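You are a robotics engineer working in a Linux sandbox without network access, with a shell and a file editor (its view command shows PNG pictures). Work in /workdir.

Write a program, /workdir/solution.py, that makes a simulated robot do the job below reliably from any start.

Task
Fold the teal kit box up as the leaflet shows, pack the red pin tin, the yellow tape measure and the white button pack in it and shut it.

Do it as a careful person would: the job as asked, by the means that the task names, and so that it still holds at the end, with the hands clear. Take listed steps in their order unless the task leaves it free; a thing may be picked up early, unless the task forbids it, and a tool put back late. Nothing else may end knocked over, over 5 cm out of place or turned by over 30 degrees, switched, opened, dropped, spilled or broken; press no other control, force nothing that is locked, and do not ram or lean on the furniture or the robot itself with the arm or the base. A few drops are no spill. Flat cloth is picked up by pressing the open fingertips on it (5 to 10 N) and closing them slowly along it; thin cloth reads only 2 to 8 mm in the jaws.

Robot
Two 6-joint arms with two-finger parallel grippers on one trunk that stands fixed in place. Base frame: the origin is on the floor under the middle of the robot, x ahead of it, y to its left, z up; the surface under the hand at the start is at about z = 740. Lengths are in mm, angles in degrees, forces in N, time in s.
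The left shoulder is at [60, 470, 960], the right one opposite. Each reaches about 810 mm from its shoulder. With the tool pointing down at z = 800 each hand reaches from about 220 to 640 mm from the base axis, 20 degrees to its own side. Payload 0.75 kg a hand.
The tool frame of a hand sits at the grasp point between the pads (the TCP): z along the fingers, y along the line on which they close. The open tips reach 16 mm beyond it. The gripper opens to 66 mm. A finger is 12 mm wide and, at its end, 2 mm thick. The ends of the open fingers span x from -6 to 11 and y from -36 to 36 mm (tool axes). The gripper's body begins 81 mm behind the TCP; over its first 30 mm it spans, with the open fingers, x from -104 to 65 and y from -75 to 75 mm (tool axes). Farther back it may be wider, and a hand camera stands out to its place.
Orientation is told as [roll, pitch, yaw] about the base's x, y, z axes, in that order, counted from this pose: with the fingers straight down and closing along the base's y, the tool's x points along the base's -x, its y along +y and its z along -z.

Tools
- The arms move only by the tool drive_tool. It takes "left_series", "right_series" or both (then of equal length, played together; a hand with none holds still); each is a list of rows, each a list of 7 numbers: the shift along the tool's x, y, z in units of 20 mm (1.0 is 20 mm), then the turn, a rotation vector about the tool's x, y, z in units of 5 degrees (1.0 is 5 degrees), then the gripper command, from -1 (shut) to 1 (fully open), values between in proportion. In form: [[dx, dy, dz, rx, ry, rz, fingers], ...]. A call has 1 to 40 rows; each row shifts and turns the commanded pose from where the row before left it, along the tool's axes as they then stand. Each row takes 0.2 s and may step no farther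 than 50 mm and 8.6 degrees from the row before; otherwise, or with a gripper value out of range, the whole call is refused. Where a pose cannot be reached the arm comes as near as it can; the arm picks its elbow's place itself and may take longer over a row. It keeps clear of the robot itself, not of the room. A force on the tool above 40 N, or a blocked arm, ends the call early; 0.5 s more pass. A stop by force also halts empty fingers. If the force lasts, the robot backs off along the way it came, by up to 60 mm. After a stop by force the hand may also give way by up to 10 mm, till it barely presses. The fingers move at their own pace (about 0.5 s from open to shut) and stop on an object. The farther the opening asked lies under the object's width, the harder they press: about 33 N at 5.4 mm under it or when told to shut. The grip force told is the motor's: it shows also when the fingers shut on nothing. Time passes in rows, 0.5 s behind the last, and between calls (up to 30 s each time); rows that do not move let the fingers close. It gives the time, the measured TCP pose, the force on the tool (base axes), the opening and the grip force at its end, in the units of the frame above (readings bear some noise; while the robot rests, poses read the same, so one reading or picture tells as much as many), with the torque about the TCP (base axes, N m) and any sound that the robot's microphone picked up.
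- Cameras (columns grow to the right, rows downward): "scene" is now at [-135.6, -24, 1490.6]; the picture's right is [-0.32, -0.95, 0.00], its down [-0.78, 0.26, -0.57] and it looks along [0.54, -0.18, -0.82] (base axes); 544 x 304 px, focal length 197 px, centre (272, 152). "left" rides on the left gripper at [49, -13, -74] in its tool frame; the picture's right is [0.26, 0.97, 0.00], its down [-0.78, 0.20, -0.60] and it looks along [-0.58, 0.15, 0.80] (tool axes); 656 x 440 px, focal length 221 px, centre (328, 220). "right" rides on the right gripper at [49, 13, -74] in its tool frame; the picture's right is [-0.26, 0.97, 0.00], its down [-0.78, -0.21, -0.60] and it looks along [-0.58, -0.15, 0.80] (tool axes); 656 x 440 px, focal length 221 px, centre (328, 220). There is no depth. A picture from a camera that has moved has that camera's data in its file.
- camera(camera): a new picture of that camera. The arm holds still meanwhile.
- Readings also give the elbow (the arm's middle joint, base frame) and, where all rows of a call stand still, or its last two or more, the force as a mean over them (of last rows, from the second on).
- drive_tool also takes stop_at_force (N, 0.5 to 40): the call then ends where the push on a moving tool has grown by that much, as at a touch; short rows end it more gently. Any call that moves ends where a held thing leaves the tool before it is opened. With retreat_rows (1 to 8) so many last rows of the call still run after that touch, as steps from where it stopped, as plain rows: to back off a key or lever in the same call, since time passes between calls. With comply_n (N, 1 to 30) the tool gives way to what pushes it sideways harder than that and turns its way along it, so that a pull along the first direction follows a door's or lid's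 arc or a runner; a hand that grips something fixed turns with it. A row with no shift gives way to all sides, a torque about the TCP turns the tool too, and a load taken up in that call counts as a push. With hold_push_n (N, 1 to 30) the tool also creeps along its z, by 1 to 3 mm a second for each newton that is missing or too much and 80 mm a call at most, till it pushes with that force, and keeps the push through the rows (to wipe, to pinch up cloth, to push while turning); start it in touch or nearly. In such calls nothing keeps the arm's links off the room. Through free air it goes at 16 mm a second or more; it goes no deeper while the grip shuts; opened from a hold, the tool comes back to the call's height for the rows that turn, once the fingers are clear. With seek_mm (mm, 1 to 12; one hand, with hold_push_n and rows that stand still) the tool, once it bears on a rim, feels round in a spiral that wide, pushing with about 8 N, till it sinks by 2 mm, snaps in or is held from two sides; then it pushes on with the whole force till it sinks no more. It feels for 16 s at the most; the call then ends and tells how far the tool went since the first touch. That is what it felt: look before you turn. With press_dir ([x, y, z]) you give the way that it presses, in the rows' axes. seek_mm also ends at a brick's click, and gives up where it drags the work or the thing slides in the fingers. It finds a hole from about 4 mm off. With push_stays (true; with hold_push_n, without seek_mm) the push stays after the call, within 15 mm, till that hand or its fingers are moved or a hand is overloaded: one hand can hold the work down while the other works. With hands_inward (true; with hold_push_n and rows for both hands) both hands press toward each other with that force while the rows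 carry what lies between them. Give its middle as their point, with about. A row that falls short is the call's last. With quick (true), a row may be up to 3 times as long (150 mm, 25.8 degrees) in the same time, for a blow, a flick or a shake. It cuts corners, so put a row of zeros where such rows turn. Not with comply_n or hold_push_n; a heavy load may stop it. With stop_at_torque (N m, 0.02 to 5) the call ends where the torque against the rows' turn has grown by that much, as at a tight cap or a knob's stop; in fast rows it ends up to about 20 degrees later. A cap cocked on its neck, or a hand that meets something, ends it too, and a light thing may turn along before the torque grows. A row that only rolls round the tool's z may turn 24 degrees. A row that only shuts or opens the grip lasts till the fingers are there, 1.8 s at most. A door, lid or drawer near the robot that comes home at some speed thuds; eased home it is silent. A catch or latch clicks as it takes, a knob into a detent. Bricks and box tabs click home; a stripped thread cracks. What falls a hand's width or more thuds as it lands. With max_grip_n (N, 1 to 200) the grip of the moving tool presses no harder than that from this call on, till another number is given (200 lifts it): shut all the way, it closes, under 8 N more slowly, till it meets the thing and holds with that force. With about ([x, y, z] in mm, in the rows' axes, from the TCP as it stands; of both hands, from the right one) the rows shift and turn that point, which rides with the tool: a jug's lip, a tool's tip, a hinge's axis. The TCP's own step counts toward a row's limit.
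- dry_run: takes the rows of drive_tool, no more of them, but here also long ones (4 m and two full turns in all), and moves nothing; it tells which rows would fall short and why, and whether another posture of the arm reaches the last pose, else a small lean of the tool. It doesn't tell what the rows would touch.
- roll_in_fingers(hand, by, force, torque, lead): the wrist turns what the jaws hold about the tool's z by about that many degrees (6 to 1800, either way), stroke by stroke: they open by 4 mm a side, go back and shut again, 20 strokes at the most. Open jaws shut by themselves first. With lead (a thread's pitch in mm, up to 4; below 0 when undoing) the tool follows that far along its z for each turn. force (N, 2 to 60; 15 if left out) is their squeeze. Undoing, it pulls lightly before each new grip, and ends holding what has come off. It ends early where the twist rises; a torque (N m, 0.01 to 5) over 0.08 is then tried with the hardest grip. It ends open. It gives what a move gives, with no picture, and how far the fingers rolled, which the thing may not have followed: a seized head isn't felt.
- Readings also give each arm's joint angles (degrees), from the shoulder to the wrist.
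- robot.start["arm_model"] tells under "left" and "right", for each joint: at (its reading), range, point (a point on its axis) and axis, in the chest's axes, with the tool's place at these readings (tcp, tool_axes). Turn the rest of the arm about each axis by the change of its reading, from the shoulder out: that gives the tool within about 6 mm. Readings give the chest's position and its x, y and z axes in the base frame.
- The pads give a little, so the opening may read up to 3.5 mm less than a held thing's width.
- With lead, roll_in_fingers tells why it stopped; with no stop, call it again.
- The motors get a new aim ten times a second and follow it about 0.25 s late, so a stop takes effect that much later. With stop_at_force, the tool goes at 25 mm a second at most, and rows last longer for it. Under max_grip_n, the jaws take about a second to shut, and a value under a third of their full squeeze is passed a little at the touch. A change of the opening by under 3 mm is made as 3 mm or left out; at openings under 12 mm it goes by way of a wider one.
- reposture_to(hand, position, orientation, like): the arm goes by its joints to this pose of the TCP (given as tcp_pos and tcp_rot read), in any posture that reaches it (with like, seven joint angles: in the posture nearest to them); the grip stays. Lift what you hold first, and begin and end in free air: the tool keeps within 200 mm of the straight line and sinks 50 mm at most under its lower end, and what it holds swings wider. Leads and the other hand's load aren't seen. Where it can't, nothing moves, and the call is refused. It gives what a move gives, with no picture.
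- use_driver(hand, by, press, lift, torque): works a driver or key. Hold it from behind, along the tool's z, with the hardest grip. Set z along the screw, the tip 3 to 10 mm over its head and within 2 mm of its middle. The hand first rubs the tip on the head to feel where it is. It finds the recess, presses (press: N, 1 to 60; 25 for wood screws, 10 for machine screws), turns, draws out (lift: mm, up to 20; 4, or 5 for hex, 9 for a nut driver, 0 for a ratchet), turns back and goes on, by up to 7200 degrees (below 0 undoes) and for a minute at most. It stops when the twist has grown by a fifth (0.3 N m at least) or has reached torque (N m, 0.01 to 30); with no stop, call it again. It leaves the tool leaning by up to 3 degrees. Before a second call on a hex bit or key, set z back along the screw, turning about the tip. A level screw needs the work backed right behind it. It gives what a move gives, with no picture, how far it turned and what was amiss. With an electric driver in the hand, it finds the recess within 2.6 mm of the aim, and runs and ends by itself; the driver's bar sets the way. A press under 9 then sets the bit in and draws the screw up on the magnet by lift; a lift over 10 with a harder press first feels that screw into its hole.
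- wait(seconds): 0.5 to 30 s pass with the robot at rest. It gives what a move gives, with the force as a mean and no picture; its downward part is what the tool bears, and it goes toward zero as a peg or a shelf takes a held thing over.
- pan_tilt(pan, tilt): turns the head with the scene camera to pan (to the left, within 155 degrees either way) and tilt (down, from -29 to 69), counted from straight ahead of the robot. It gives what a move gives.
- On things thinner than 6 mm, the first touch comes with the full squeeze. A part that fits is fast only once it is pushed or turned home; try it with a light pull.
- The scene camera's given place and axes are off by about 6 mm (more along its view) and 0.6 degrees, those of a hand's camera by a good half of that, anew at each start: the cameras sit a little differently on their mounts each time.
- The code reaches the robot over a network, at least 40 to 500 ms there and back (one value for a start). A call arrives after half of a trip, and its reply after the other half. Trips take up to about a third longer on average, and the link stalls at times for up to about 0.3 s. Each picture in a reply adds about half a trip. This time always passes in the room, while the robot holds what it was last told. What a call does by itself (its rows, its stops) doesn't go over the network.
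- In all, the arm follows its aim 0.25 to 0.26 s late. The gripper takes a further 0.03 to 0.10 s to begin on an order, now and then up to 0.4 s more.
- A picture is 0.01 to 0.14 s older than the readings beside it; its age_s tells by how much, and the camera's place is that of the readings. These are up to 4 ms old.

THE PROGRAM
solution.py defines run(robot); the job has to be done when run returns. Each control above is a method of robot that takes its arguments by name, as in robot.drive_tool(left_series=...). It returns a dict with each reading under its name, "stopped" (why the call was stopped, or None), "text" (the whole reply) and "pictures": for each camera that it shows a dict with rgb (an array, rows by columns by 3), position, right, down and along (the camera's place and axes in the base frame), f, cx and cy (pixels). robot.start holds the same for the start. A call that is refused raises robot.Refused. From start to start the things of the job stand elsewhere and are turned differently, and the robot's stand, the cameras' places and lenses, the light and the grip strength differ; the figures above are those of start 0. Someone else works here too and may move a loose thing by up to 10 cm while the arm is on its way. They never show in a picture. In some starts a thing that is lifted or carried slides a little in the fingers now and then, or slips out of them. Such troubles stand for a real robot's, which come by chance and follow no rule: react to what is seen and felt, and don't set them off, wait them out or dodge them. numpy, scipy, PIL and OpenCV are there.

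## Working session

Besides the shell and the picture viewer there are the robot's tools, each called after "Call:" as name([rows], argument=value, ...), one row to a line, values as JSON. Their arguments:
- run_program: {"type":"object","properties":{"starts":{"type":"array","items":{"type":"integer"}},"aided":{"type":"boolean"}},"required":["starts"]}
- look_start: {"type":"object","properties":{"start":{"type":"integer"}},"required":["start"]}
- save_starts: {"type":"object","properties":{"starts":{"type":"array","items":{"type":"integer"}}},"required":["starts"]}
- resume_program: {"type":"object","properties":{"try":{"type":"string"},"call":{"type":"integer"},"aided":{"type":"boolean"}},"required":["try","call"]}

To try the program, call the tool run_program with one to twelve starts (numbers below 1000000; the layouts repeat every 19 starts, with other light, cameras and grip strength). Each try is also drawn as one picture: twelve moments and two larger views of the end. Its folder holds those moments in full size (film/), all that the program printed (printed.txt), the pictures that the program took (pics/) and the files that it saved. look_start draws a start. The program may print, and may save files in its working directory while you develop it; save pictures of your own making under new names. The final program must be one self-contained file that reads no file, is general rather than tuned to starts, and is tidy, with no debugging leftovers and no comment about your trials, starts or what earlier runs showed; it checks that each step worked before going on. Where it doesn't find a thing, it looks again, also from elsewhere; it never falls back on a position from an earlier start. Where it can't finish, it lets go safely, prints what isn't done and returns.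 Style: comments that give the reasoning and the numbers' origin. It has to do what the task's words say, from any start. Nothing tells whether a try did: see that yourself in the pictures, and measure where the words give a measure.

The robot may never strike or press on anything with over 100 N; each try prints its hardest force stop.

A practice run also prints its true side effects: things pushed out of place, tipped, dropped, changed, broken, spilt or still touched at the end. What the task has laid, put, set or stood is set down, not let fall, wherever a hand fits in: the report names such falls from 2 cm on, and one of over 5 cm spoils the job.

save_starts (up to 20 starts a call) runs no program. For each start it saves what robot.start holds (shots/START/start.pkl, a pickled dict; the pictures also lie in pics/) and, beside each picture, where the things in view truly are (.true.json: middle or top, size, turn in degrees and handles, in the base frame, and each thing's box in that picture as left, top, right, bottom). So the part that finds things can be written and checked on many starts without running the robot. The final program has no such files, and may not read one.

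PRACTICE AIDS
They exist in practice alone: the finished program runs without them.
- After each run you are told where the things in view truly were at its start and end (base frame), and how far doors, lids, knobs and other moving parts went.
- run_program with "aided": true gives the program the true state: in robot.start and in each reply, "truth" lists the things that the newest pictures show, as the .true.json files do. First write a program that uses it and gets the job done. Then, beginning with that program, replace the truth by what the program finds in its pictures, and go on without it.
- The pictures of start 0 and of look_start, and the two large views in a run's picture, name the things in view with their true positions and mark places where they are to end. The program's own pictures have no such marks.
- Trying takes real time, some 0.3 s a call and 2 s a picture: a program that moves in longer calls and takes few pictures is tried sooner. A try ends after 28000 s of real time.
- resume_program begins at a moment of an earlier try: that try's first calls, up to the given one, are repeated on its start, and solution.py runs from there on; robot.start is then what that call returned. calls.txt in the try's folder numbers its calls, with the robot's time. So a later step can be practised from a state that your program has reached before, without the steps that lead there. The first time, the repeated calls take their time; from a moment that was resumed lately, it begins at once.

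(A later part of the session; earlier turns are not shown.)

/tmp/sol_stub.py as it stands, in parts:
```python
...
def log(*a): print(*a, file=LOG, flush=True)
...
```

```bash
cd /workdir/dev; cat lg sec; for s in 38 58 41 45 66 67 53 56 43 46 49 51; do f=/workdir/runs/059_start$s/log.txt; echo "== $s obs $(grep -c -- '->' $f) BAD $(grep -c 'HELP' $f) UNSURE $(grep -c UNSURE $f) slides $(grep -c '>slide' $f)"; grep -E "CHECKPOINT" $f | awk '{printf "%s:%s/%s ", $2,$4,$6}'; echo; grep -E "^SURVEY" $f | cut -c1-250; done
```

```text
#!/bin/bash
d=$(ls -d /workdir/runs/${1:-}* | tail -1); echo $d; sed 's/  */ /g; s/\[ /[/g; s/ \]/]/g' $d/log.txt | cut -c1-${2:-260}; tail -c 1500 $d/printed.txt
#!/bin/bash
# sec RUNDIR_SUFFIX from-regex lines width
sed 's/  */ /g; s/\[ /[/g; s/ \]/]/g' $(ls -d /workdir/runs/$1* | tail -1)/log.txt | awk -v n=${3:-30} "/$2/{f=1} f&&c<n{print; c++}" | sed 's/\.\([] ]\)/\1/g' | cut -c1-${4:-130}
== 38 obs 86 BAD 13 UNSURE 0 slides 19
survey:27/66.6 fold_sides:256/526.6 fold_ears:423/799.6 lock_front:748/1362.6 
SURVEY [278. 157.   0.] [274.5 156.2   0.2] leaflet [478.4 126.1 740. ] board [ 385.3 -225.   740. ] [('box leaflet', [583.0, 127.0, 873.0]), ('notions board', [388.0, -224.0, 744.0])]
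== 58 obs 90 BAD 7 UNSURE 0 slides 15
survey:27/76.0 fold_flaps:875/1881.2 stand_back:943/2023.7 
SURVEY [302. 161.  16.] [305.9 163.1  15.8] leaflet [467.6 161.5 740. ] board [ 473.8 -190.4  740. ] [('box leaflet', [563.0, 160.0, 873.0]), ('notions board', [465.0, -196.0, 744.0])]
== 41 obs 85 BAD 0 UNSURE 0 slides 3
survey:25/53.6 fold_flaps:887/1697.2 stand_back:943/1796.8 
SURVEY [342.  57.  18.] [346.2  57.3  18.2] leaflet [525.  118.4 740. ] board [ 487. -207.  740.] [('box leaflet', [618.0, 110.0, 873.0]), ('notions board', [482.0, -206.0, 744.0])]
== 45 obs 104 BAD 4 UNSURE 0 slides 14
survey:50/102.2 fold_sides:274/515.3 fold_flaps:1094/1885.7 
SURVEY [293.  81.  -5.] [294.4  85.4  -4.9] leaflet [466.6 155.6 740. ] board [ 409.4 -222.6  740. ] [('box leaflet', [567.0, 159.0, 873.0]), ('notions board', [406.0, -228.0, 744.0])]
== 66 obs 90 BAD 10 UNSURE 0 slides 10
survey:25/49.9 fold_sides:187/398.9 fold_ears:321/638.9 lock_front:441/849.4 fold_flaps:742/1469.8 stand_back:820/1603.2 pack_all:902/1721.2 shut:950/1805.6 
SURVEY [304.  22.  27.] [303.7  22.5  26.4] leaflet [485.8  28.3 740. ] board [ 364.2 -311.8  740. ] [('box leaflet', [585.0, 42.0, 873.0]), ('notions board', [368.0, -312.0, 744.0])]
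== 67 obs 117 BAD 34 UNSURE 1 slides 35
survey:27/65.0 fold_sides:217/444.8 
SURVEY [273. 165. -20.] [274.6 166.5 -20.2] leaflet [479.8 160.5 740. ] board [ 407.4 -183.2  740. ] [('box leaflet', [577.0, 161.0, 873.0]), ('notions board', [402.0, -186.0, 744.0])]
== 53 obs 79 BAD 7 UNSURE 1 slides 22
survey:25/53.8 fold_sides:194/435.7 
SURVEY [285.  55.  11.] [280.1  53.7  10.9] leaflet [478.8 165.8 740. ] board [ 452.8 -229.2  740. ] [('box leaflet', [582.0, 168.0, 873.0]), ('notions board', [460.0, -227.0, 744.0])]
== 56 obs 94 BAD 15 UNSURE 0 slides 18
survey:27/69.2 
SURVEY [282. 136. -15.] [284.4 135.  -15.6] leaflet [487.  195.6 740. ] board [ 397.  -171.4  740. ] [('box leaflet', [581.0, 205.0, 873.0]), ('notions board', [393.0, -169.0, 744.0])]
== 43 obs 39 BAD 4 UNSURE 0 slides 7
survey:27/68.6 fold_sides:201/460.0 fold_ears:317/671.5 
SURVEY [403. 144.  -7.] [400.7 143.   -7.3] leaflet [582.6 160.3 740. ] board [ 543.8 -167.4  740. ] [('box leaflet', [681.0, 161.0, 873.0]), ('notions board', [544.0, -169.0, 744.0])]
== 46 obs 84 BAD 6 UNSURE 0 slides 10
survey:27/72.5 fold_sides:185/418.8 fold_ears:295/639.4 lock_front:552/1136.8 fold_flaps:760/1571.2 stand_back:816/1677.5 pack_all:902/1814.8 shut:952/1908.9 
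SURVEY [341. 162.  -5.] [341.5 164.5  -4.9] leaflet [523.7 158.5 740. ] board [ 360.  -217.2  740. ] [('box leaflet', [620.0, 153.0, 873.0]), ('notions board', [357.0, -219.0, 744.0])]
== 49 obs 47 BAD 15 UNSURE 0 slides 4
survey:25/57.9 fold_sides:213/478.4 fold_ears:321/685.2 
SURVEY [454.  84.   8.] [451.7  86.8   7.4] leaflet [632.6 120.  740. ] board [ 493.7 -228.8  740. ] [('box leaflet', [732.0, 119.0, 873.0]), ('notions board', [497.0, -230.0, 744.0])]
== 51 obs 77 BAD 14 UNSURE 0 slides 12
survey:27/67.5 fold_sides:155/337.3 fold_ears:283/562.8 lock_front:493/962.3 fold_flaps:678/1358.9 stand_back:724/1441.6 pack_all:797/1552.9 shut:846/1637.9 
SURVEY [374. 157.   1.] [370.7 157.9   1. ] leaflet [529.3 181.8 740. ] board [ 406.2 -140.4  740. ] [('box leaflet', [630.0, 180.0, 873.0]), ('notions board', [408.0, -142.0, 744.0])]
```

```bash
cd /workdir/dev; cat > ov <<'E'
#!/bin/bash
# ov RUN_start [from-regex] [lines] [width]: overview up to first traceback
f=$(ls -d /workdir/runs/$1* | tail -1)/log.txt
sed 's/  */ /g; s/\[ /[/g; s/ \]/]/g' $f | awk "/${2:-SURVEY}/{f=1} f" | awk '/^Traceback/{if(!ENVIRON["ALL"]) exit} {print}' | grep -vE "^ [0-9]+ |^\[|^>best_placing|^ File" | sed -E 's/\[[-0-9. ]*\] \[[-0-9. ]*\] x=/x=/; s/\[[-0-9. ]*\] x=/x=/; s/\.[0-9]( |$)/\1/g; s/ cpu.*//; s/\.\]/]/; s/\. / /g' | awk '/^ margin/{m=m" "$3; n=$2; next} {if(m!=""){printf "(%s%s) ", n, m; m=""}; if($0~/^[<>]/) printf "%s ", $0; else print}' | head -${3:-60} | cut -c1-${4:-260}
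E
chmod +x ov; ./ov 059_start38 fold_sides 70 300
```

```text
CHECKPOINT fold_sides call 256 t 526 x=402 y=288 yaw=-9 Ff=-13 Nf=-38 F=83 N=91 Fb=-13 Fw=0 Nb=-38
(ear_step -25) <best_placing [324 220 -5] >slide [324 220 -5]  -> 261 lr 0.79/557 x=402 y=288 yaw=-9 Ff=-13 Nf=-38 F=83 N=91 Fb=-13 Fw=0 Nb=-38 
 -> 274 lr 0.71/482 x=339 y=226 yaw=-6 Ff=-13 Nf=-38 F=83 N=91 Fb=-13 Fw=0 Nb=-38 
(ear_step -0 -0)  -> 279 lr 0.72/606 x=339 y=226 yaw=-6 Ff=-13 Nf=-38 F=83 N=90 Fb=-13 Fw=0 Nb=-38 
(ear_step -0 -0) >push_ear far back ear 55  -> 300 lr 0.72/469 x=340 y=226 yaw=-6 Ff=-13 Nf=-38 F=73 N=90 Fb=92 Fw=0 Nb=-38 
(ear_step -17) <best_placing [312 240 -20] >slide [312 240 -20]  -> 305 lr 0.73/536 x=340 y=226 yaw=-6 Ff=-13 Nf=-38 F=73 N=90 Fb=92 Fw=0 Nb=-38 
 -> 315 lr 0.68/496 x=327 y=236 yaw=-17 Ff=-13 Nf=-33 F=73 N=90 Fb=92 Fw=0 Nb=-38 
(ear_step 2 2)  -> 320 lr 0.75/655 x=327 y=236 yaw=-17 Ff=-13 Nf=-33 F=73 N=90 Fb=92 Fw=0 Nb=-38 
(ear_step 2 2) >push_ear near back ear 55  -> 341 lr 0.78/469 x=327 y=236 yaw=-17 Ff=-13 Nf=-27 F=73 N=84 Fb=92 Fw=0 Nb=93 
(ear_step -25) <best_placing [300 180 -10] >slide [300 180 -10]  -> 346 lr 0.76/568 x=327 y=236 yaw=-17 Ff=-13 Nf=-27 F=73 N=84 Fb=92 Fw=0 Nb=93 
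 -> 360 lr 0.68/450 x=311 y=186 yaw=-12 Ff=-13 Nf=-20 F=73 N=84 Fb=92 Fw=0 Nb=93 
(ear_step 6 6)  -> 365 rl 0.77/636 x=312 y=186 yaw=-12 Ff=-13 Nf=-20 F=73 N=86 Fb=92 Fw=0 Nb=93 
(ear_step 6 6) >push_ear far front ear 55  -> 383 rl 0.69/479 x=313 y=186 yaw=-11 Ff=88 Nf=-22 F=78 N=86 Fb=92 Fw=0 Nb=93 
(ear_step -25) <best_placing [336 120 10] >slide [336 120 10]  -> 388 lr 0.67/496 x=313 y=186 yaw=-11 Ff=88 Nf=-22 F=78 N=86 Fb=92 Fw=0 Nb=93 ERR F 84/78 
 -> 398 lr 0.72/506 x=336 y=125 yaw=7 Ff=88 Nf=-29 F=78 N=86 Fb=92 Fw=0 Nb=93 
(ear_step 1 1)  -> 403 rl 0.74/692 x=336 y=125 yaw=7 Ff=88 Nf=-29 F=78 N=86 Fb=92 Fw=0 Nb=93 
(ear_step 1 1) >push_ear near front ear 63  -> 423 rl 0.71/428 x=337 y=124 yaw=7 Ff=88 Nf=92 F=78 N=83 Fb=92 Fw=0 Nb=93 ERR Nw 9/0 
CHECKPOINT fold_ears call 423 t 799 x=337 y=124 yaw=7 Ff=88 Nf=92 F=78 N=83 Fb=92 Fw=0 Nb=93
(crease_step -6) <best_placing [312 120 -5] >slide [312 120 -5]  -> 428 lr 0.67/469 x=337 y=124 yaw=7 Ff=88 Nf=92 F=78 N=83 Fb=92 Fw=0 Nb=93 ERR F 85/78 x 337/334 
 -> 437 lr 0.70/487 x=321 y=119 yaw=-2 Ff=88 Nf=92 F=78 N=83 Fb=92 Fw=0 Nb=93 ERR Ff 97/89 
(crease_step -4) <best_placing [306 120 -5] >slide [306 120 -5]  -> 442 lr 0.73/517 x=321 y=119 yaw=-2 Ff=88 Nf=92 F=78 N=83 Fb=92 Fw=0 Nb=93 ERR F 84/78 Ff 103/89 
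 -> 451 lr 0.73/496 x=315 y=119 yaw=-3 Ff=88 Nf=92 F=78 N=83 Fb=92 Fw=0 Nb=93 ERR Ff 103/89 
(crease_step 6 6)  -> 457 lr 0.71/485 x=315 y=119 yaw=-3 Ff=88 Nf=92 F=78 N=83 Fb=92 Fw=0 Nb=93 
(crease_step 8 8) >crease_front  -> 488 lr 0.71/480 x=322 y=119 yaw=-3 fr=8 to=54 in=1 Ff=88 Nf=92 F=85 N=83 Fb=92 Fw=0 Nb=93 
(roll_step 11 11)  -> 492 lr 0.76/578 x=322 y=119 yaw=-3 fr=8 to=54 in=1 Ff=88 Nf=92 F=85 N=83 Fb=92 Fw=0 Nb=93 
(roll_step 11 11) >roll_front 22  ! 504 ['right hand out of reach, approached as far as the arm can: row 13 (row 13: joint 4 at its end (1 is at the shoulder); short by 8 mm and 2 degrees)']
>back_off  -> 509 lr 0.75/563 x=323 y=122 yaw=-3 fr=90 to=31 in=-5 Ff=95 Nf=93 F=84 N=83 Fb=92 Fw=0 Nb=93 ERR Ff 81/96 Nf 88/94 
(crease_step -1) <best_placing [318 120 -5] >slide [318 120 -5]  -> 513 l 0.56/316 x=326 y=151 yaw=-6 fr=51 to=42 in=-0 Ff=88 Nf=92 F=84 N=83 Fb=92 Fw=0 Nb=93 ERR fr 86/52 to 21/42 in -5/-1 li 9/0 F 92/85 x 326/323 y 133/150 BAD
 HELP ['front', 'inner', 'y']
(crease_step 10 10)  -> 518 lr 0.71/489 x=326 y=151 yaw=-6 fr=51 to=42 in=-0 Ff=88 Nf=92 F=84 N=83 Fb=92 Fw=0 Nb=93 ERR fr 60/52 in -10/-1 
(crease_step 5 5) >crease_front  -> 538 lr 0.58/401 x=327 y=152 yaw=-6 fr=12 to=54 in=1 Ff=88 Nf=92 F=84 N=83 Fb=92 Fw=0 Nb=93 ERR fr 19/12 to 39/54 in 2/1 y 156/151 BAD
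 HELP ['inner']
(roll_step -25) <best_placing [306 120 -5] >slide [306 120 -5]  -> 543 lr 0.71/480 x=327 y=152 yaw=-6 fr=12 to=54 in=1 Ff=88 Nf=92 F=84 N=83 Fb=92 Fw=0 Nb=93 ERR in 1/1 
 -> 553 lr 0.74/495 x=313 y=124 yaw=-6 fr=13 to=54 in=1 Ff=88 Nf=92 F=84 N=83 Fb=92 Fw=0 Nb=93 
(roll_step 10 10)  -> 558 lr 0.76/571 x=313 y=124 yaw=-6 fr=13 to=54 in=1 Ff=88 Nf=92 F=84 N=83 Fb=92 Fw=0 Nb=93 ERR Nw 6/0 
(roll_step 7 7) >roll_front 22  ! 572 ['right hand out of reach, approached as far as the arm can: row 13 (row 13: joint 4 at its end (1 is at the shoulder); short by 9 mm and 2 degrees)']
>back_off  -> 577 lr 0.69/460 x=306 y=155 yaw=-5 z=748 tilt=3 fr=40 to=88 in=5 Ff=88 Nf=92 F=79 N=83 ba=2 Fb=92 li=0 Fw=0 Nb=93 ERR to 46/89 in 80/6 x 308/303 BAD
 HELP ['top', 'inner']
(roll_step -25) <best_placing [300 120 -5] >slide [300 120 -5]  -> 581 l 0.67/391 x=330 y=170 yaw=-1 fr=33 to=54 in=0 Ff=88 Nf=92 F=79 N=83 Fb=92 Fw=0 Nb=93 ERR fr 40/33 to 72/55 in 19/1 F 85/79 Ff 83/88 x 331/326 BAD
 HELP ['inner']
(roll_step -25) <best_placing [306 140 5] >slide [306 140 5]  -> 586 lr 0.73/501 x=330 y=170 yaw=-1 fr=33 to=54 in=0 Ff=88 Nf=92 F=79 N=83 Fb=92 Fw=0 Nb=93 ERR fr 40/33 
 -> 598 lr 0.72/513 x=312 y=143 yaw=3 fr=32 to=54 in=0 Ff=88 Nf=88 F=79 N=83 Fb=92 Fw=0 Nb=93 ERR tu -5/0 
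(roll_step 0 0)  -> 603 lr 0.73/591 x=312 y=143 yaw=3 fr=32 to=54 in=0 Ff=88 Nf=88 F=79 N=83 Fb=92 Fw=0 Nb=93 
(roll_step 1 1) >roll_front 22  ! 616 ['right hand out of reach, approached as far as the arm can: row 5 (row 5: joint 4 at its end (1 is at the shoulder); short by 4 mm and 2 degrees)']
>back_off  -> 621 lr 0.37/275 0.36/265 x=305 y=169 yaw=6 z=748 tilt=3 fr=34 to=89 in=6 Ff=88 Nf=88 F=77 N=83 ba=2 Fb=91 li=0 Fw=0 Nb=93 ERR fr 100/35 to 63/89 in 45/6 ba -4/2 Nf 94/88 x 314/301 y 133/168 BAD
 HELP ['front', 'x', 'y']
(roll_step -25) <best_placing [300 140 5] >slide [300 140 5]  -> 625 l 0.60/322 x=321 y=176 yaw=10 fr=33 to=54 in=0 Ff=88 Nf=88 F=77 N=83 Fb=91 Fw=0 Nb=93 ERR fr 40/33 to 75/55 in -39/1 F 86/78 Ff 83/88 x 324/317 BAD
 HELP ['inner']
(roll_step -25) <best_placing [318 120 10] >slide [318 120 10]  -> 630 lr 0.67/468 x=321 y=176 yaw=10 fr=33 to=54 in=0 Ff=88 Nf=88 F=77 N=83 Fb=91 Fw=0 Nb=93 ERR Nf 95/88 
 -> 645 lr 0.64/426 x=322 y=126 yaw=9 fr=31 to=54 in=0 Ff=88 Nf=81 F=77 N=83 Fb=91 Fw=0 Nb=93 ERR Ff 78/88 Nf 96/82 
(roll_step 12 12)  -> 650 lr 0.70/581 x=322 y=126 yaw=9 fr=31 to=54 in=0 Ff=88 Nf=81 F=77 N=83 Fb=91 Fw=0 Nb=93 ERR Nf 108/82 BAD
 HELP ['near front ear']
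(roll_step 12 12) >roll_front 22  ! 663 ["right hand out of reach, approached as far as the arm can: row 9 (row 9: the arm can't take that pose from this posture; short by 3 mm and 1 degrees)"]
>back_off  -> 668 lr 0.43/307 0.42/260 x=310 y=155 yaw=13 z=744 tilt=2 fr=45 to=85 in=5 Ff=88 Nf=86 F=77 N=83 ba=1 Fb=88 Fw=0 Nb=92 ERR fr 92/45 to 39/85 in 33/6 ba -6/2 li -6/0 F 85/77 N 77/83 x 321/307 y 124/154 BAD
 HELP ['front', 'top', 'inner', 'x', 'y']
(roll_step -9) <best_placing [318 140 10] >slide [318 140 10]  -> 673 lr 0.12/75 0.41/240 x=289 y=328 yaw=13 fr=15 to=59 in=2 Ff=88 Nf=86 F=77 N=87 Fb=88 Fw=0 Nb=92 ERR fr 82/16 to 26/59 in 22/2 li 7/0 F 90/77 Fb 97/89 Fw 14/1 x 301/285 y 286/327 yaw 9/13 BAD
 HELP ['front', 'top', 'x', 'y']
(roll_step -25) <best_placing [330 140 15] >slide [330 140 15]  -> 677 l 0.63/260 x=287 y=331 yaw=12 fr=22 to=54 in=1 Ff=88 Nf=86 F=77 N=87 Fb=88 Fw=0 Nb=92 ERR fr 27/22 Fw 9/1 
 -> 688 l 0.54/256 0.54/218 x=330 y=154 yaw=5 fr=24 to=53 in=1 Ff=87 Nf=86 F=77 N=87 Fb=88 Fw=0 Nb=92 ERR fr 31/25 li -16/-0 Fw 9/1 Nw -5/0 y 147/153 BAD
 HELP ['lid']
(roll_step -25) <best_placing [330 120 5] >slide [330 120 5]  -> 693 lr 0.63/413 x=330 y=154 yaw=5 fr=24 to=53 in=1 Ff=87 Nf=86 F=77 N=87 Fb=88 Fw=0 Nb=92 
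 -> 706 lr 0.69/447 x=335 y=122 yaw=5 fr=25 to=53 in=1 Ff=87 Nf=86 F=77 N=87 Fb=88 Fw=0 Nb=92 
(roll_step 12 12)  -> 711 lr 0.79/597 x=335 y=122 yaw=5 fr=25 to=53 in=1 Ff=87 Nf=86 F=77 N=87 Fb=88 Fw=0 Nb=92 
(roll_step 12 12) >roll_front 22  ! 736 ['stopped in row 1 (right hand): the held thing left the tool; the commanded pose is now the measured one']
 ! 738 ['heard: click, click']
 ! 741 ['right hand out of reach, approached as far as the arm can: row 4 (row 4: joint 4 at its end (1 is at the shoulder); short by 7 mm and 3 degrees)']
>back_off  -> 748 lr 0.76/579 x=346 y=116 yaw=6 fr=89 to=80 in=98 Ff=89 Nf=89 F=88 N=90 Fb=88 Fw=0 Nb=92 ERR in 115/99 Ff 68/90 Nf 59/90 BAD
 HELP ['near front ear']
CHECKPOINT lock_front call 748 t 1362 x=346 y=116 yaw=6 fr=89 to=80 in=98 Ff=89 Nf=89 F=88 N=90 Fb=88 Fw=0 Nb=92
(strokes_on 9 9)  ! 749 ['right hand out of reach, approached as far as the arm can: row 5 (row 5: joint 4 at its end (1 is at the shoulder); short by 17 mm and 3 degrees)']
```

```bash
cd /workdir/dev; ./sec 059_start38 '^ 493 ' 22 170; echo; ./sec 059_start38 '^ 712 ' 40 170; sed -n 1,135p src/a_core.py
```

```text
 493 go l [2 55 19] e[1.6 -2 3.2] F[-3 2 4] o0 g4 | 
 494 go l [-2 57 16] e[-1.6 -0.2 -0.3] F[1 -2 2] o0 g4 | 
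 495 press l [-2 55 6] e[-1.8 -1.9 -0] F[-3 0 22] o0 g4 | z=741
 496 roll_front r [1 -151 78] e[0.7 -0.6 -1.2] F[0 2 2] o66 g0 | 
 497 roll_front r [1 -110 34] e[0.7 -1.7 -1.4] F[-3 -5 4] o66 g0 | 
 498 roll_front r [0 -107 34] e[0.3 0.3 -1.1] F[-2 -4 3] o66 g0 | 
 499 roll_front r [0 -99 25] e[0.5 -1.1 0] F[-3 -6 4] o66 g0 | 
 500 roll_front r [1 -90 40] e[0.8 0.8 0.5] F[0 -2 -6] o66 g1 | fr=28.7
 501 roll_front r [1 -83 51] e[1.3 -0.9 -3.5] F[4 4 -7] o66 g0 | z=742 fr=41.9
 502 roll_front r [1 -74 62] e[1 -1.2 -1.3] F[3 -1 -3] o66 g1 | tilt=1 fr=63.6
 503 roll_front r [2 -65 65] e[1.6 -4 -3.5] F[0 -11 2] o66 g1 | y=121 z=741 tilt=0 fr=77.6 to=49.6
 ! 504 ['right hand out of reach, approached as far as the arm can: row 13 (row 13: joint 4 at its end (1 is at the shoulder); short by 8.0 mm and 2.0 degrees)']
 504 roll_front r [3 -58 80] e[0 0 0] F[1 -3 8] o48 g3 | x=323 y=122 fr=90.8 to=30.4 in=-5 Ff=95.5 Nf=93.9
>back_off
 505 withdraw l [-3 66 16] e[-1.4 1 -0.3] F[3 -2 -5] o10 g0 | 
 506 withdraw l [-3 67 94] e[-1.1 2.1 -1] F[0 1 -4] o10 g0 | 
 -> 509 lr 0.75/563 [2.9 -0.3 0.3] [0.3 0.2 -0.4] x=323 y=122 yaw=-3 fr=90.8 to=31 in=-5.6 Ff=95.5 Nf=93.9 F=84.7 N=83.2 Fb=92.1 Fw=0.7 Nb=93.4 ERR Ff 81/96 Nf 88/94 
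 margin crease_step -1.9
>best_placing
<best_placing [318 120 -5] cpu 1.7
>slide [318 120 -5]
 510 go r [22 -444 239] e[-4.4 7.5 -1.3] F[5 3 0] o64 g0 | x=326 y=151 yaw=-6 z=742 fr=51.5 to=42.2 in=-0.6 Ff=88.8 Nf=92.4

 712 go l [-1 54 18] e[-0.8 -2.8 1.6] F[-4 2 3] o0 g9 | 
 713 go l [-2 54 17] e[-2.2 -2.3 0.8] F[-3 2 3] o0 g9 | 
 714 go l [-1 56 17] e[-0.5 -1 0.7] F[-1 1 1] o0 g10 | 
 715 press l [0 54 7] e[0.4 -2.6 0.7] F[-1 0 22] o0 g10 | z=741
 716 roll_front r [-3 -147 85] e[-3.2 -3.5 -4.6] F[1 1 2] o66 g0 | 
 717 roll_front r [-3 -144 88] e[-2.7 -0.7 -1.2] F[-4 -3 3] o66 g0 | 
 718 roll_front r [-1 -145 87] e[-1.4 -1.6 -2.1] F[-3 -3 1] o66 g0 | 
 719 roll_front r [-1 -144 89] e[-0.9 -0.2 -0.5] F[-4 -3 3] o66 g0 | 
 720 roll_front r [1 -103 45] e[0.8 -1.3 -0.1] F[-4 -4 2] o66 g0 | 
 721 roll_front r [1 -92 35] e[1.4 -0.3 -0] F[-4 -4 3] o66 g0 | 
 722 roll_front r [1 -82 51] e[1.5 3.2 1.5] F[5 4 -5] o66 g0 | fr=44.3
 723 roll_front r [0 -78 57] e[0.2 0.6 -1.3] F[6 5 -6] o66 g0 | fr=56
 724 roll_front r [0 -72 65] e[-0.3 -1.4 0.1] F[0 -3 3] o66 g0 | fr=70.4 Nf=87.7
 725 roll_front r [1 -63 67] e[0.8 -2 -0.9] F[-4 -8 3] o66 g0 | fr=85 Ff=93.5 Nf=89.1
 726 roll_front r [0 -70 55] e[-0.3 -2.9 0.5] F[4 4 -2] o45 g1 | fr=83.3 to=64.1 Ff=95.4
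 727 roll_front r [1 -65 51] e[1.1 -3.5 -1.4] F[-4 -12 6] o45 g2 | y=123 fr=90.5 to=69.3 in=2.8 Ff=109.2 Nf=91.9 F=81
 728 roll_front r [1 -61 45] e[1.3 -3.1 -2.6] F[-6 -13 6] o46 g2 | to=82.2 in=6.5 Ff=112.9 F=87.6
 729 roll_front r [3 -59 43] e[2.8 -2.6 -0.2] F[-6 -15 8] o46 g4 | x=336 y=124 yaw=6 to=87.8 in=9.5 F=91.6 N=89
 730 roll_front r [1 -60 50] e[0.8 -0.7 -3.5] F[5 4 -5] o50 g2 | y=125 to=68.4 in=3.3 Ff=94.8 F=86.7
 731 roll_front r [1 -57 48] e[0.6 -0.8 1] F[-5 -12 5] o50 g2 | to=81.5 in=4.6 Nf=93.6 F=88.1
 732 roll_front r [1 -57 39] e[1.5 -1.6 -1.8] F[-4 -12 8] o46 g4 | to=94.4 in=13.9 F=90 N=90
 733 roll_front r [1 -58 34] e[1.2 -1.4 -1.5] F[-7 -16 9] o44 g4 | to=98.5 in=24.6 Ff=93.2
 734 roll_front r [2 -60 32] e[2.2 -0.3 6.4] F[3 4 7] o39 g5 | in=30
 735 roll_front r [3 -65 17] e[2.9 -2.1 -0.5] F[1 -3 10] o29 g6 | y=126 in=55.4 Nf=92.3
 ! 736 ['stopped in row 1 (right hand): the held thing left the tool; the commanded pose is now the measured one']
 736 roll_front r [1 -65 12] e[0 0 0] F[1 2 1] o29 g3 | y=127 in=58.3 Ff=91.6
 737 pinch_front r [2 -76 10] e[0.4 -0.3 -1.6] F[4 12 3] o9 g18 | y=126 z=742 to=72.8 in=107.4 Ff=89.8 Nf=89.8 F=88.5
 ! 738 ['heard: click, click']
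 738 pinch_front r [2 -76 5] e[-0 -0 -4.2] F[-1 3 14] o9 g10 | z=741 to=79.9 in=100.5
 739 pinch_front r [5 -87 6] e[2.8 -5.1 -4] F[1 10 6] o21 g1 | x=340 y=120 yaw=5
 740 pinch_front r [14 -102 55] e[8.6 -15.1 -15.4] F[0 1 -4] o51 g0 | x=346 y=116 yaw=6 z=742 fr=89.5 in=98.9
 ! 741 ['right hand out of reach, approached as far as the arm can: row 4 (row 4: joint 4 at its end (1 is at the shoulder); short by 7.0 mm and 3.0 degrees)']
 741 roll_front r [10 -135 81] e[0 0 0] F[5 8 -2] o57 g0 | z=741
>back_off
 742 withdraw l [11 55 36] e[9 -9.7 17.9] F[3 -2 -5] o10 g0 | z=742
 743 withdraw l [7 58 113] e[5.2 -6.1 18] F[0 0 -4] o10 g0 | 
 744 withdraw r [15 -152 91] e[8.8 -14.7 -5.2] F[4 4 -2] o66 g0 | 
 745 withdraw r [15 -152 110] e[8.3 -14.8 -6.1] F[1 0 -4] o66 g0 | 
 -> 748 lr 0.76/579 [-0.4 -0.5 -0.1] [1.5 4 4] x=346 y=116 yaw=6 fr=89.5 to=80.2 in=98.9 Ff=89.6 Nf=89.6 F=88.8 N=90.6 Fb=88.6 Fw=0.6 Nb=92.7 ERR in 115/99 Ff 68/90 Nf 59
 HELP ['near front ear']
import re
from collections import namedtuple

import cv2
import numpy as np
from scipy.linalg import block_diag
from scipy.ndimage import map_coordinates
from scipy.spatial.transform import Rotation

X, Y, Z = np.eye(3)
HANDS = ('left', 'right')
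TABLE = 740.0


class Failed(Exception):
    """A step did not work, even when tried again."""


class Stopped(Failed):
    """A move was stopped by a force, or by the limits of an arm."""


def vec(*values):
    return np.array(values, float)


def unit(v):
    return np.asarray(v, float) / np.linalg.norm(v)


def rot(axis, degrees):
    """The matrix of a turn about a unit axis; for an array of angles, a stack of them."""
    x, y, z = axis
    angle = np.radians(degrees)[..., None, None]
    cross = np.array([[0, -z, y], [z, 0, -x], [-y, x, 0]])
    return np.eye(3) + np.sin(angle) * cross + (1 - np.cos(angle)) * (cross @ cross)


def sin(degrees):
    return np.sin(np.radians(degrees))


def cos(degrees):
    return np.cos(np.radians(degrees))


def angle_of(y, x):
    return np.degrees(np.arctan2(y, x))


def length(v):
    return np.linalg.norm(v, axis=-1)


def turn_by(rotvec):
    return Rotation.from_rotvec(np.radians(rotvec)).as_matrix()


def turn_of(R):
    return np.degrees(Rotation.from_matrix(R).as_rotvec())


def wrap(degrees):
    return (degrees + 180.0) % 360.0 - 180.0


# ---------------------------------------------------------------------------------------------
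# The arms. Link lengths and joint ranges are those of robot.start["arm_model"].
# ---------------------------------------------------------------------------------------------
UPPER_ARM = vec(59.55, 0, 300)
FOREARM = 300.0
WRIST_TO_TCP = 199.8
# The elbow is kept 9 degrees short of the stretched arm, which it makes at 11, and the wrist 8 degrees
# short of straight, where its two rolls would whirl round.
JOINT_RANGE = np.array([[-175, 175], [-104, 70], [20, 178], [-175, 175], [8, 126], [-175, 175]], float)
FLANGE = np.array([[0, 0, 1], [0, 1, 0], [-1, 0, 0]], float)
FINGERS_DOWN = np.diag([-1.0, 1.0, -1.0])
# The middle of the fingers' ends in the tool frame. All poses of the plan are poses of this point.
TIP = vec(4.3, 0, 16.3)
SIDE = {'left': 1, 'right': -1}


def shoulder(hand):
    return vec(60, 470 * SIDE[hand], 960)


def chain(hand, q):
    """The TCP's place and axes, and a point and the axis of each joint, at the joint angles q."""
    s, p = SIDE[hand], shoulder(hand)
    R = rot(Z, -s * q[..., 0]) @ rot(Y, q[..., 1])
    joints = [(p, -s * Z), (p, R[..., 1])]
    p, R = p + R @ UPPER_ARM, R @ rot(Y, q[..., 2] - 90)
    joints.append((p, R[..., 1]))
    p, R = p + FOREARM * R[..., 0], R @ rot(X, -s * q[..., 3])
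    joints += [(p, -s * R[..., 0]), (p, R[..., 1])]
    R = R @ rot(Y, q[..., 4]) @ rot(X, -s * q[..., 5])
    joints.append((p, -s * R[..., 0]))
    return p + WRIST_TO_TCP * R[..., 0], R @ FLANGE, joints


def joint_angles(hand, p, R):
    """The joint angles, elbow up and wrist bent forward, that put the TCP at a pose. For a pose that
    is too far the arm comes out stretched, which lies beyond the elbow's range."""
    s = SIDE[hand]
    w = p - WRIST_TO_TCP * R[..., 2] - shoulder(hand)
    a, b = length(UPPER_ARM), FOREARM
    d = np.clip(length(w), 20, a + b - 1e-6)
    heading, rise = angle_of(w[..., 1], w[..., 0]), angle_of(w[..., 2], length(w[..., :2]))
    upper = rise + np.degrees(np.arccos((a * a + d * d - b * b) / (2 * a * d)))
    fore = rise - np.degrees(np.arccos((b * b + d * d - a * a) / (2 * b * d)))
    lift = 90 - upper - angle_of(UPPER_ARM[0], UPPER_ARM[2])
    M = rot(Y, fore) @ rot(Z, -heading) @ R @ FLANGE.T
    roll, spin = angle_of(M[..., 1, 0], -M[..., 2, 0]), angle_of(M[..., 0, 1], M[..., 0, 2])
    bend = angle_of(length(M[..., 0, 1:]), M[..., 0, 0])
    return np.stack([-s * heading, lift, 90 - fore - lift, -s * roll, bend, -s * spin], axis=-1)


def read_pose(reply, hand):
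    R = Rotation.from_euler('xyz', reply[hand + '_tcp_rot'], degrees=True).as_matrix() @ FINGERS_DOWN
    return np.array(reply[hand + '_tcp_pos'], float), R


class Calibration:
    """What lies between an arm's readings and its true pose: the zeros of its six joints (degrees),
    a shift of its foot (mm), and the shift and turn of the camera on its mount."""
    SPREAD = np.r_[[2.5] * 6, [5.0] * 3, [3.0] * 3, [0.3] * 3]

    def __init__(self, hand, values=None):
        self.hand = hand
        self.values = np.zeros(15) if values is None else values

    def tip(self, q):
        p, R, _ = chain(self.hand, q + self.values[:6])
        return p + self.values[6:9] + R @ TIP, R
```

```bash
cd /workdir/dev; sed -n 135,160p src/a_core.py; for s in 38 58 41 45 66 67 53 56 43 46 49 51; do f=/workdir/runs/059_start$s/log.txt; echo "== $s"; awk '/^Traceback/{exit} {print}' $f | grep -E "^   !" | grep -v "heard: click" | sed 's/  */ /g; s/hand out of reach, approached as far as the arm can//; s/(1 is at the shoulder)//; s/; the commanded pose is now the measured one//' | cut -c1-170 | head -14; done
```

```text
    def joints(self, p, R):
        return joint_angles(self.hand, p - R @ TIP - self.values[6:9], R) - self.values[:6]

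    def mount(self):
        """The camera's place and its axes (right, down, along) in the tool frame, as the task gives them."""
        s = SIDE[self.hand]
        along = unit(vec(-0.575, 0.1525 * s, 0.8038))
        right = unit(np.cross(along, Z) * -1)
        axes = np.column_stack([-right, np.cross(along, -right), along])
        return vec(49, -13 * s, -73.8) + self.values[9:12], turn_by(self.values[12:]) @ axes

    def camera(self, q):
        p, R = self.tip(q)
        place, axes = self.mount()
        return p + R @ (place - TIP), R @ axes


# ---------------------------------------------------------------------------------------------
# The box. Its frame has u across the blank, v from the front wall toward the lid, and its origin
# on the table under the middle of the floor. The outlines are measured on the flat blank (mm).
# ---------------------------------------------------------------------------------------------
CARD = 2.9
HALF_WIDTH, HALF_DEPTH, WALL = 89.0, 76.6, 51.0
EAR_CREASE, EAR_END = 73.3, 132.5
TOP_CREASE, INNER_CREASE, INNER_END = -127.7, -134.4, -182.7
== 38
 ! 250 ['stopped in row 15 (left hand): the held thing left the tool']
 ! 504 ['right : row 13 (row 13: joint 4 at its end ; short by 8.0 mm and 2.0 degrees)']
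 ! 572 ['right : row 13 (row 13: joint 4 at its end ; short by 9.0 mm and 2.0 degrees)']
 ! 616 ['right : row 5 (row 5: joint 4 at its end ; short by 4.0 mm and 2.0 degrees)']
 ! 663 ["right : row 9 (row 9: the arm can't take that pose from this posture; short by 3.0 mm and 1.0 degrees)"]
 ! 736 ['stopped in row 1 (right hand): the held thing left the tool']
 ! 741 ['right : row 4 (row 4: joint 4 at its end ; short by 7.0 mm and 3.0 degrees)']
 ! 749 ['right : row 5 (row 5: joint 4 at its end ; short by 17.0 mm and 3.0 degrees)']
 ! 751 ['right : row 3 (row 3: joint 4 at its end ; short by 11.0 mm and 3.0 degrees)']
 ! 753 ['right : row 2 (row 2: joint 4 at its end ; short by 13.0 mm and 3.0 degrees)']
 ! 760 ['right : row 2 (row 2: joint 4 at its end ; short by 29.0 mm and 5.0 degrees)']
 ! 762 ['right : row 3 (row 3: joint 4 at its end ; short by 21.0 mm and 5.0 degrees)']
 ! 764 ['right : row 2 (row 2: joint 4 at its end ; short by 10.0 mm and 3.0 degrees)']
 ! 771 ['right : row 2 (row 2: joint 4 at its end ; short by 29.0 mm and 7.0 degrees)']
== 58
 ! 96 ['stopped in row 10 (left hand): the force on the tool passed its limit at 40 N (the readings are from after the stop)']
== 41
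 ! 76 ['stopped in row 10 (left hand): the force on the tool passed its limit at 40 N (the readings are from after the stop)']
 ! 135 ["left : row 3 (row 3: the arm would meet the robot's body; short by 4.0 mm and 0.0 degrees)"]
 ! 190 ["left : row 2 (row 2: the arm would meet the robot's body; short by 5.0 mm and 1.0 degrees)"]
 ! 200 ["left : row 3 (row 3: the arm would meet the robot's body; short by 5.0 mm and 1.0 degrees)"]
 ! 211 ["left : row 3 (row 3: the arm would meet the robot's body; short by 6.0 mm and 1.0 degrees)"]
 ! 221 ["left : row 2 (row 2: the arm would meet the robot's body; short by 5.0 mm and 1.0 degrees)"]
 ! 232 ["left : row 2 (row 2: the arm would meet the robot's body; short by 5.0 mm and 1.0 degrees)"]
 ! 241 ["left : row 2 (row 2: the arm would meet the robot's body; short by 5.0 mm and 1.0 degrees)"]
 ! 250 ["left : row 1 (row 1: the arm would meet the robot's body; short by 4.0 mm and 1.0 degrees)"]
== 45
 ! 222 ['stopped in row 5 (left hand): the force on the tool passed its limit at 40 N (the readings are from after the stop)']
== 66
 ! 172 ['stopped in row 5 (left hand): the force on the tool passed its limit at 40 N (the readings are from after the stop)']
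 ! 419 ['stopped in row 2 (right hand): the held thing left the tool']
 ! 421 ['stopped in row 3 (right hand): the held thing left the tool']
== 67
== 53
== 56
 ! 195 ["left : row 2 (row 2: the arm would meet the robot's body; short by 5.0 mm and 1.0 degrees)"]
 ! 241 ["left : row 3 (row 3: the arm would meet the robot's body; short by 3.0 mm and 0.0 degrees)"]
 ! 242 ["left : row 2 (row 2: the arm would meet the robot's body; short by 5.0 mm and 1.0 degrees)"]
 ! 290 ["left : row 2 (row 2: the arm would meet the robot's body; short by 4.0 mm and 0.0 degrees)"]
 ! 298 ["left : row 4 (row 4: the arm would meet the robot's body; short by 5.0 mm and 1.0 degrees)"]
 ! 305 ["left : row 1 (row 1: the arm would meet the robot's body; short by 6.0 mm and 1.0 degrees)"]
 ! 314 ["left : row 3 (row 3: the arm would meet the robot's body; short by 5.0 mm and 1.0 degrees)"]
 ! 320 ["left : row 3 (row 3: the arm would meet the robot's body; short by 4.0 mm and 0.0 degrees)"]
 ! 321 ["left : row 2 (row 2: the arm would meet the robot's body; short by 6.0 mm and 1.0 degrees)"]
 ! 328 ["left : row 4 (row 4: the arm would meet the robot's body; short by 5.0 mm and 1.0 degrees)"]
 ! 335 ["left : row 2 (row 2: the arm would meet the robot's body; short by 5.0 mm and 1.0 degrees)"]
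 ! 344 ["left : row 2 (row 2: the arm would meet the robot's body; short by 5.0 mm and 1.0 degrees)"]
 ! 353 ["left : row 1 (row 1: the arm would meet the robot's body; short by 4.0 mm and 0.0 degrees)"]
 ! 360 ["left : row 2 (row 2: the arm would meet the robot's body; short by 5.0 mm and 1.0 degrees)"]
== 43
 ! 101 ['stopped in row 10 (left hand): the held thing left the tool']
 ! 384 ['right : row 5 (row 5: joint 4 at its end ; short by 15.0 mm and 5.0 degrees)']
 ! 392 ['right : row 6 (row 6: joint 4 at its end ; short by 22.0 mm and 3.0 degrees)']
 ! 394 ['right : row 3 (row 3: joint 4 at its end ; short by 11.0 mm and 2.0 degrees)']
 ! 396 ['right : row 2 (row 2: joint 4 at its end ; short by 12.0 mm and 2.0 degrees)']
 ! 397 ['right : row 7 (row 7: joint 4 at its end ; short by 10.0 mm and 2.0 degrees)']
 ! 404 ['right : row 3 (row 3: joint 4 at its end ; short by 9.0 mm and 3.0 degrees)']
 ! 406 ['right : row 3 (row 3: joint 4 at its end ; short by 20.0 mm and 4.0 degrees)']
 ! 408 ['right : row 2 (row 2: joint 4 at its end ; short by 34.0 mm and 6.0 degrees)']
 ! 409 ['right : row 6 (row 6: joint 4 at its end ; short by 10.0 mm and 2.0 degrees)']
 ! 416 ['right : row 3 (row 3: joint 4 at its end ; short by 20.0 mm and 4.0 degrees)']
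 ! 418 ['right : row 4 (row 4: joint 4 at its end ; short by 32.0 mm and 5.0 degrees)']
 ! 419 ['right : row 5 (row 5: joint 4 at its end ; short by 8.0 mm and 1.0 degrees)']
 ! 420 ['right : row 3 (row 3: joint 4 at its end ; short by 30.0 mm and 4.0 degrees)']
== 46
 ! 77 ['stopped in row 11 (left hand): the force on the tool passed its limit at 40 N (the readings are from after the stop)']
 ! 180 ['stopped in row 4 (left hand): the held thing left the tool']
 ! 361 ['right : row 13 (row 13: joint 4 at its end ; short by 5.0 mm and 2.0 degrees)']
 ! 423 ['right : row 13 (row 13: joint 4 at its end ; short by 9.0 mm and 3.0 degrees)']
 ! 593 ['stopped in row 5 (left hand): the held thing left the tool']
== 49
 ! 410 ['right : row 5 (row 5: joint 4 at its end ; short by 16.0 mm and 6.0 degrees)']
 ! 418 ['right : row 2 (row 2: joint 4 at its end ; short by 12.0 mm and 5.0 degrees)']
 ! 420 ['right : row 2 (row 2: joint 4 at its end ; short by 18.0 mm and 5.0 degrees)']
 ! 422 ['right : row 2 (row 2: joint 4 at its end ; short by 13.0 mm and 7.0 degrees)']
 ! 423 ['right : row 6 (row 6: joint 4 at its end ; short by 9.0 mm and 2.0 degrees)']
 ! 430 ['right : row 2 (row 2: joint 4 at its end ; short by 14.0 mm and 7.0 degrees)']
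 ! 432 ['right : row 2 (row 2: joint 4 at its end ; short by 19.0 mm and 7.0 degrees)']
 ! 434 ['right : row 2 (row 2: joint 4 at its end ; short by 34.0 mm and 8.0 degrees)']
 ! 435 ['right : row 5 (row 5: joint 4 at its end ; short by 10.0 mm and 2.0 degrees)']
 ! 441 ['right : row 2 (row 2: joint 4 at its end ; short by 9.0 mm and 5.0 degrees)']
 ! 443 ['right : row 2 (row 2: joint 4 at its end ; short by 24.0 mm and 8.0 degrees)']
 ! 445 ['right : row 2 (row 2: joint 4 at its end ; short by 29.0 mm and 7.0 degrees)']
 ! 446 ['right : row 6 (row 6: joint 4 at its end ; short by 10.0 mm and 2.0 degrees)']
 ! 453 ['right : row 2 (row 2: joint 4 at its end ; short by 5.0 mm and 5.0 degrees)']
== 51
 ! 368 ["right : row 16 (row 16: the arm can't take that pose from this posture; short by 6.0 mm and 1.0 degrees)"]
 ! 423 ['stopped in row 2 (right hand): the force on the tool passed its limit at 45 N (the readings are from after the stop)']
 ! 527 ['stopped in row 5 (left hand): the held thing left the tool']
```

```bash
cd /workdir/dev; for s in 58 45; do echo "=== $s"; ./ov 059_start$s SURVEY 50 220; done
```

```text
=== 58
SURVEY [302 161 16] [305 163 15.8] leaflet [467 161 740.] board [473 -190 740.] [('box leaflet', [563.0, 160.0, 873.0]), ('notions board', [465.0, -196.0, 744.0])]
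CHECKPOINT survey call 27 t 76 x=302 y=161 yaw=16
(strokes_on 9 9)  -> 31 l 0.74/296 x=302 y=161 yaw=16 
(strokes_on 7 7) >lift far left 0  -> 42 l 0.74/297 x=303 y=161 yaw=17 F=5 
(strokes_on 10 10) >lift far left 0  -> 55 l 0.73/287 x=299 y=158 yaw=18 F=24 
(strokes_on 6 6)  -> 58 l 0.70/267 x=299 y=158 yaw=18 F=24 ERR in 2/-0 
(strokes_on 6 6) >lift far left 55  -> 68 l 0.62/243 x=289 y=155 yaw=19 F=39 ERR in 3/-0 
(strokes_on -1) <best_placing [300 160 25] >slide [300 160 25]  -> 73 lr 0.69/304 x=289 y=155 yaw=19 F=39 ERR Fb -8/0 
 -> 86 lr 0.69/290 x=293 y=160 yaw=21 F=39 ERR Fb -11/0 
(strokes_on 1 1)  -> 90 l 0.71/278 x=293 y=160 yaw=21 F=39 ERR Fb -10/0 
(strokes_on 2 2) >stroke far left 55 170 200  ! 96 ['stopped in row 10 (left hand): the force on the tool passed its limit at 40 N (the readings are from after the stop); the commanded pose is now the measured one']
 -> 101 l 0.70/290 x=288 y=162 yaw=19 F=74 Ff=-1 Fb=-1 
(strokes_on 10 10) >stroke far left 55 170 200  -> 114 l 0.68/287 x=276 y=156 yaw=17 F=81 Ff=-2 Fb=-3 ERR in 5/-0 
(strokes_on -25) <best_placing None (strokes_on -25) <best_placing None (strokes_on -25) <best_placing None (strokes_on -25) <best_placing None (strokes_on -25) <best_placing None 
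=== 45
SURVEY [293 81 -5] [294 85 -4.9] leaflet [466 155 740.] board [409 -222 740.] [('box leaflet', [567.0, 159.0, 873.0]), ('notions board', [406.0, -228.0, 744.0])]
CHECKPOINT survey call 50 t 102 x=293 y=81 yaw=-5
(strokes_on 7 7)  -> 54 l 0.78/345 x=293 y=81 yaw=-5 ERR Nb -7/0 
(strokes_on 10 10) >lift far left -55  -> 68 l 0.78/343 x=291 y=82 yaw=-5 F=2 
(strokes_on 10 10) >lift far left -55  -> 81 l 0.77/324 x=287 y=80 yaw=-1 F=22 
(strokes_on 2 2) >lift far left -55  -> 93 l 0.74/309 x=272 y=80 yaw=1 F=25 
(strokes_on -8) <best_placing [306 100 5] >slide [306 100 5]  -> 98 lr 0.61/221 x=272 y=80 yaw=1 F=25 ERR N 7/0 
 -> 110 lr 0.70/281 x=304 y=96 yaw=4 F=25 
(strokes_on 12 12)  -> 114 l 0.72/265 x=304 y=96 yaw=4 F=25 
(strokes_on 12 12) >lift far left 55  -> 124 l 0.71/269 x=296 y=95 yaw=5 F=34 ERR li -5/0 
(strokes_on 3 3) >stroke far left 55 170 200  -> 135 l 0.70/269 x=290 y=95 yaw=3 F=77 ERR Nw 7/0 
(strokes_on 8 8)  -> 138 l 0.78/330 x=290 y=95 yaw=3 F=77 ERR in -1/-0 Nw 7/0 
(strokes_on 8 8) >stroke far left 0 170 200  -> 149 l 0.76/326 x=280 y=94 yaw=3 F=82 ERR in 1/-0 ba 7/-0 li -9/-0 Nw 7/0 
(strokes_on -25) <best_placing [360 240 5] >slide [360 240 5]  -> 152 l 0.63/197 x=280 y=94 yaw=3 F=82 ERR ba 6/-0 li -9/-0 tu 5/0 Fw -8/0 Nw 10/0 
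 -> 160 l 0.94/395 x=343 y=199 yaw=4 F=81 
(strokes_on -25) <best_placing [354 100 15] >slide [354 100 15]  -> 165 lr 0.90/513 x=343 y=199 yaw=4 F=81 
 -> 175 lr 0.86/482 x=358 y=107 yaw=13 F=81 
(strokes_on 4 4)  -> 179 l 0.87/360 x=358 y=107 yaw=13 F=81 
(strokes_on 8 8) >lift near left -55  -> 190 l 0.89/371 x=359 y=105 yaw=12 F=81 N=1 
(strokes_on 5 5) >lift near left -55  -> 201 l 0.88/370 x=360 y=104 yaw=12 F=81 N=1 ERR to 11/-0 in -5/0 Nw 6/0 
(strokes_on 3 3) >lift near left -55  -> 211 l 0.86/366 x=362 y=103 yaw=11 F=81 N=1 ERR to 10/-0 
(strokes_on 4 4) >lift near left -55  ! 222 ['stopped in row 5 (left hand): the force on the tool passed its limit at 40 N (the readings are from after the stop); the commanded pose is now the measured one']
 -> 226 l 0.88/343 x=370 y=108 yaw=11 F=81 N=20 Nw=0 ERR to 14/0 in -7/0 
(strokes_on 3 3)  -> 229 l 0.94/420 x=370 y=108 yaw=11 F=81 N=20 Nw=0 
(strokes_on 3 3)  -> 232 l 0.88/361 x=370 y=108 yaw=11 F=81 N=20 Nw=0 ERR in -3/0 
(strokes_on 3 3) >lift near left -55  -> 242 l 0.89/352 x=374 y=108 yaw=10 Ff=2 F=81 N=31 Nw=0 ERR to 11/0 in -4/0 
(strokes_on 9 9)  -> 245 l 0.93/409 x=374 y=108 yaw=10 Ff=2 F=81 N=31 Nw=0 ERR in -0/0 
(strokes_on 8 8) >lift near left 0  -> 253 l 0.93/406 x=373 y=108 yaw=10 Ff=0 F=81 N=40 Nw=0 ERR in 1/0 Nw 6/1 
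(strokes_on 11 11) >stroke near left 0 170 200  -> 263 l 0.85/388 x=373 y=108 yaw=11 Ff=2 F=81 N=81 Nb=-25 Nw=0 Nf=-25 ERR in -0/0 
(strokes_on 11 11) >stroke near left 0 170 200  -> 274 l 0.84/468 x=381 y=108 yaw=11 Ff=1 F=81 N=89 Nb=-36 Nw=0 Nf=-36 
CHECKPOINT fold_sides call 274 t 515 x=381 y=108 yaw=11 Ff=1 F=81 N=89 Nb=-36 Nw=0 Nf=-36
(ear_step -14) <best_placing [306 200 0] >slide [306 200 0]  -> 279 lr 0.84/587 x=381 y=108 yaw=11 Ff=1 F=81 N=89 Nb=-36 Nw=0 Nf=-36 
 -> 293 lr 0.65/457 x=320 y=181 yaw=2 F=81 N=89 Nb=-36 Nw=0 Nf=-36 
(ear_step 1 1)  -> 298 lr 0.73/528 x=320 y=181 yaw=2 F=81 N=89 Nb=-36 Nw=0 Nf=-36 ERR Nf -31/-36 
(ear_step 1 1) >push_ear far back ear 55  -> 317 lr 0.67/452 x=321 y=182 yaw=2 F=73 N=89 Fb=92 Nb=-36 Nw=0 Nf=-36 
(ear_step -25) <best_placing None (ear_step -25) <best_placing None (ear_step -25) <best_placing None (ear_step -25) <best_placing None (ear_step -25) <best_placing None 
```

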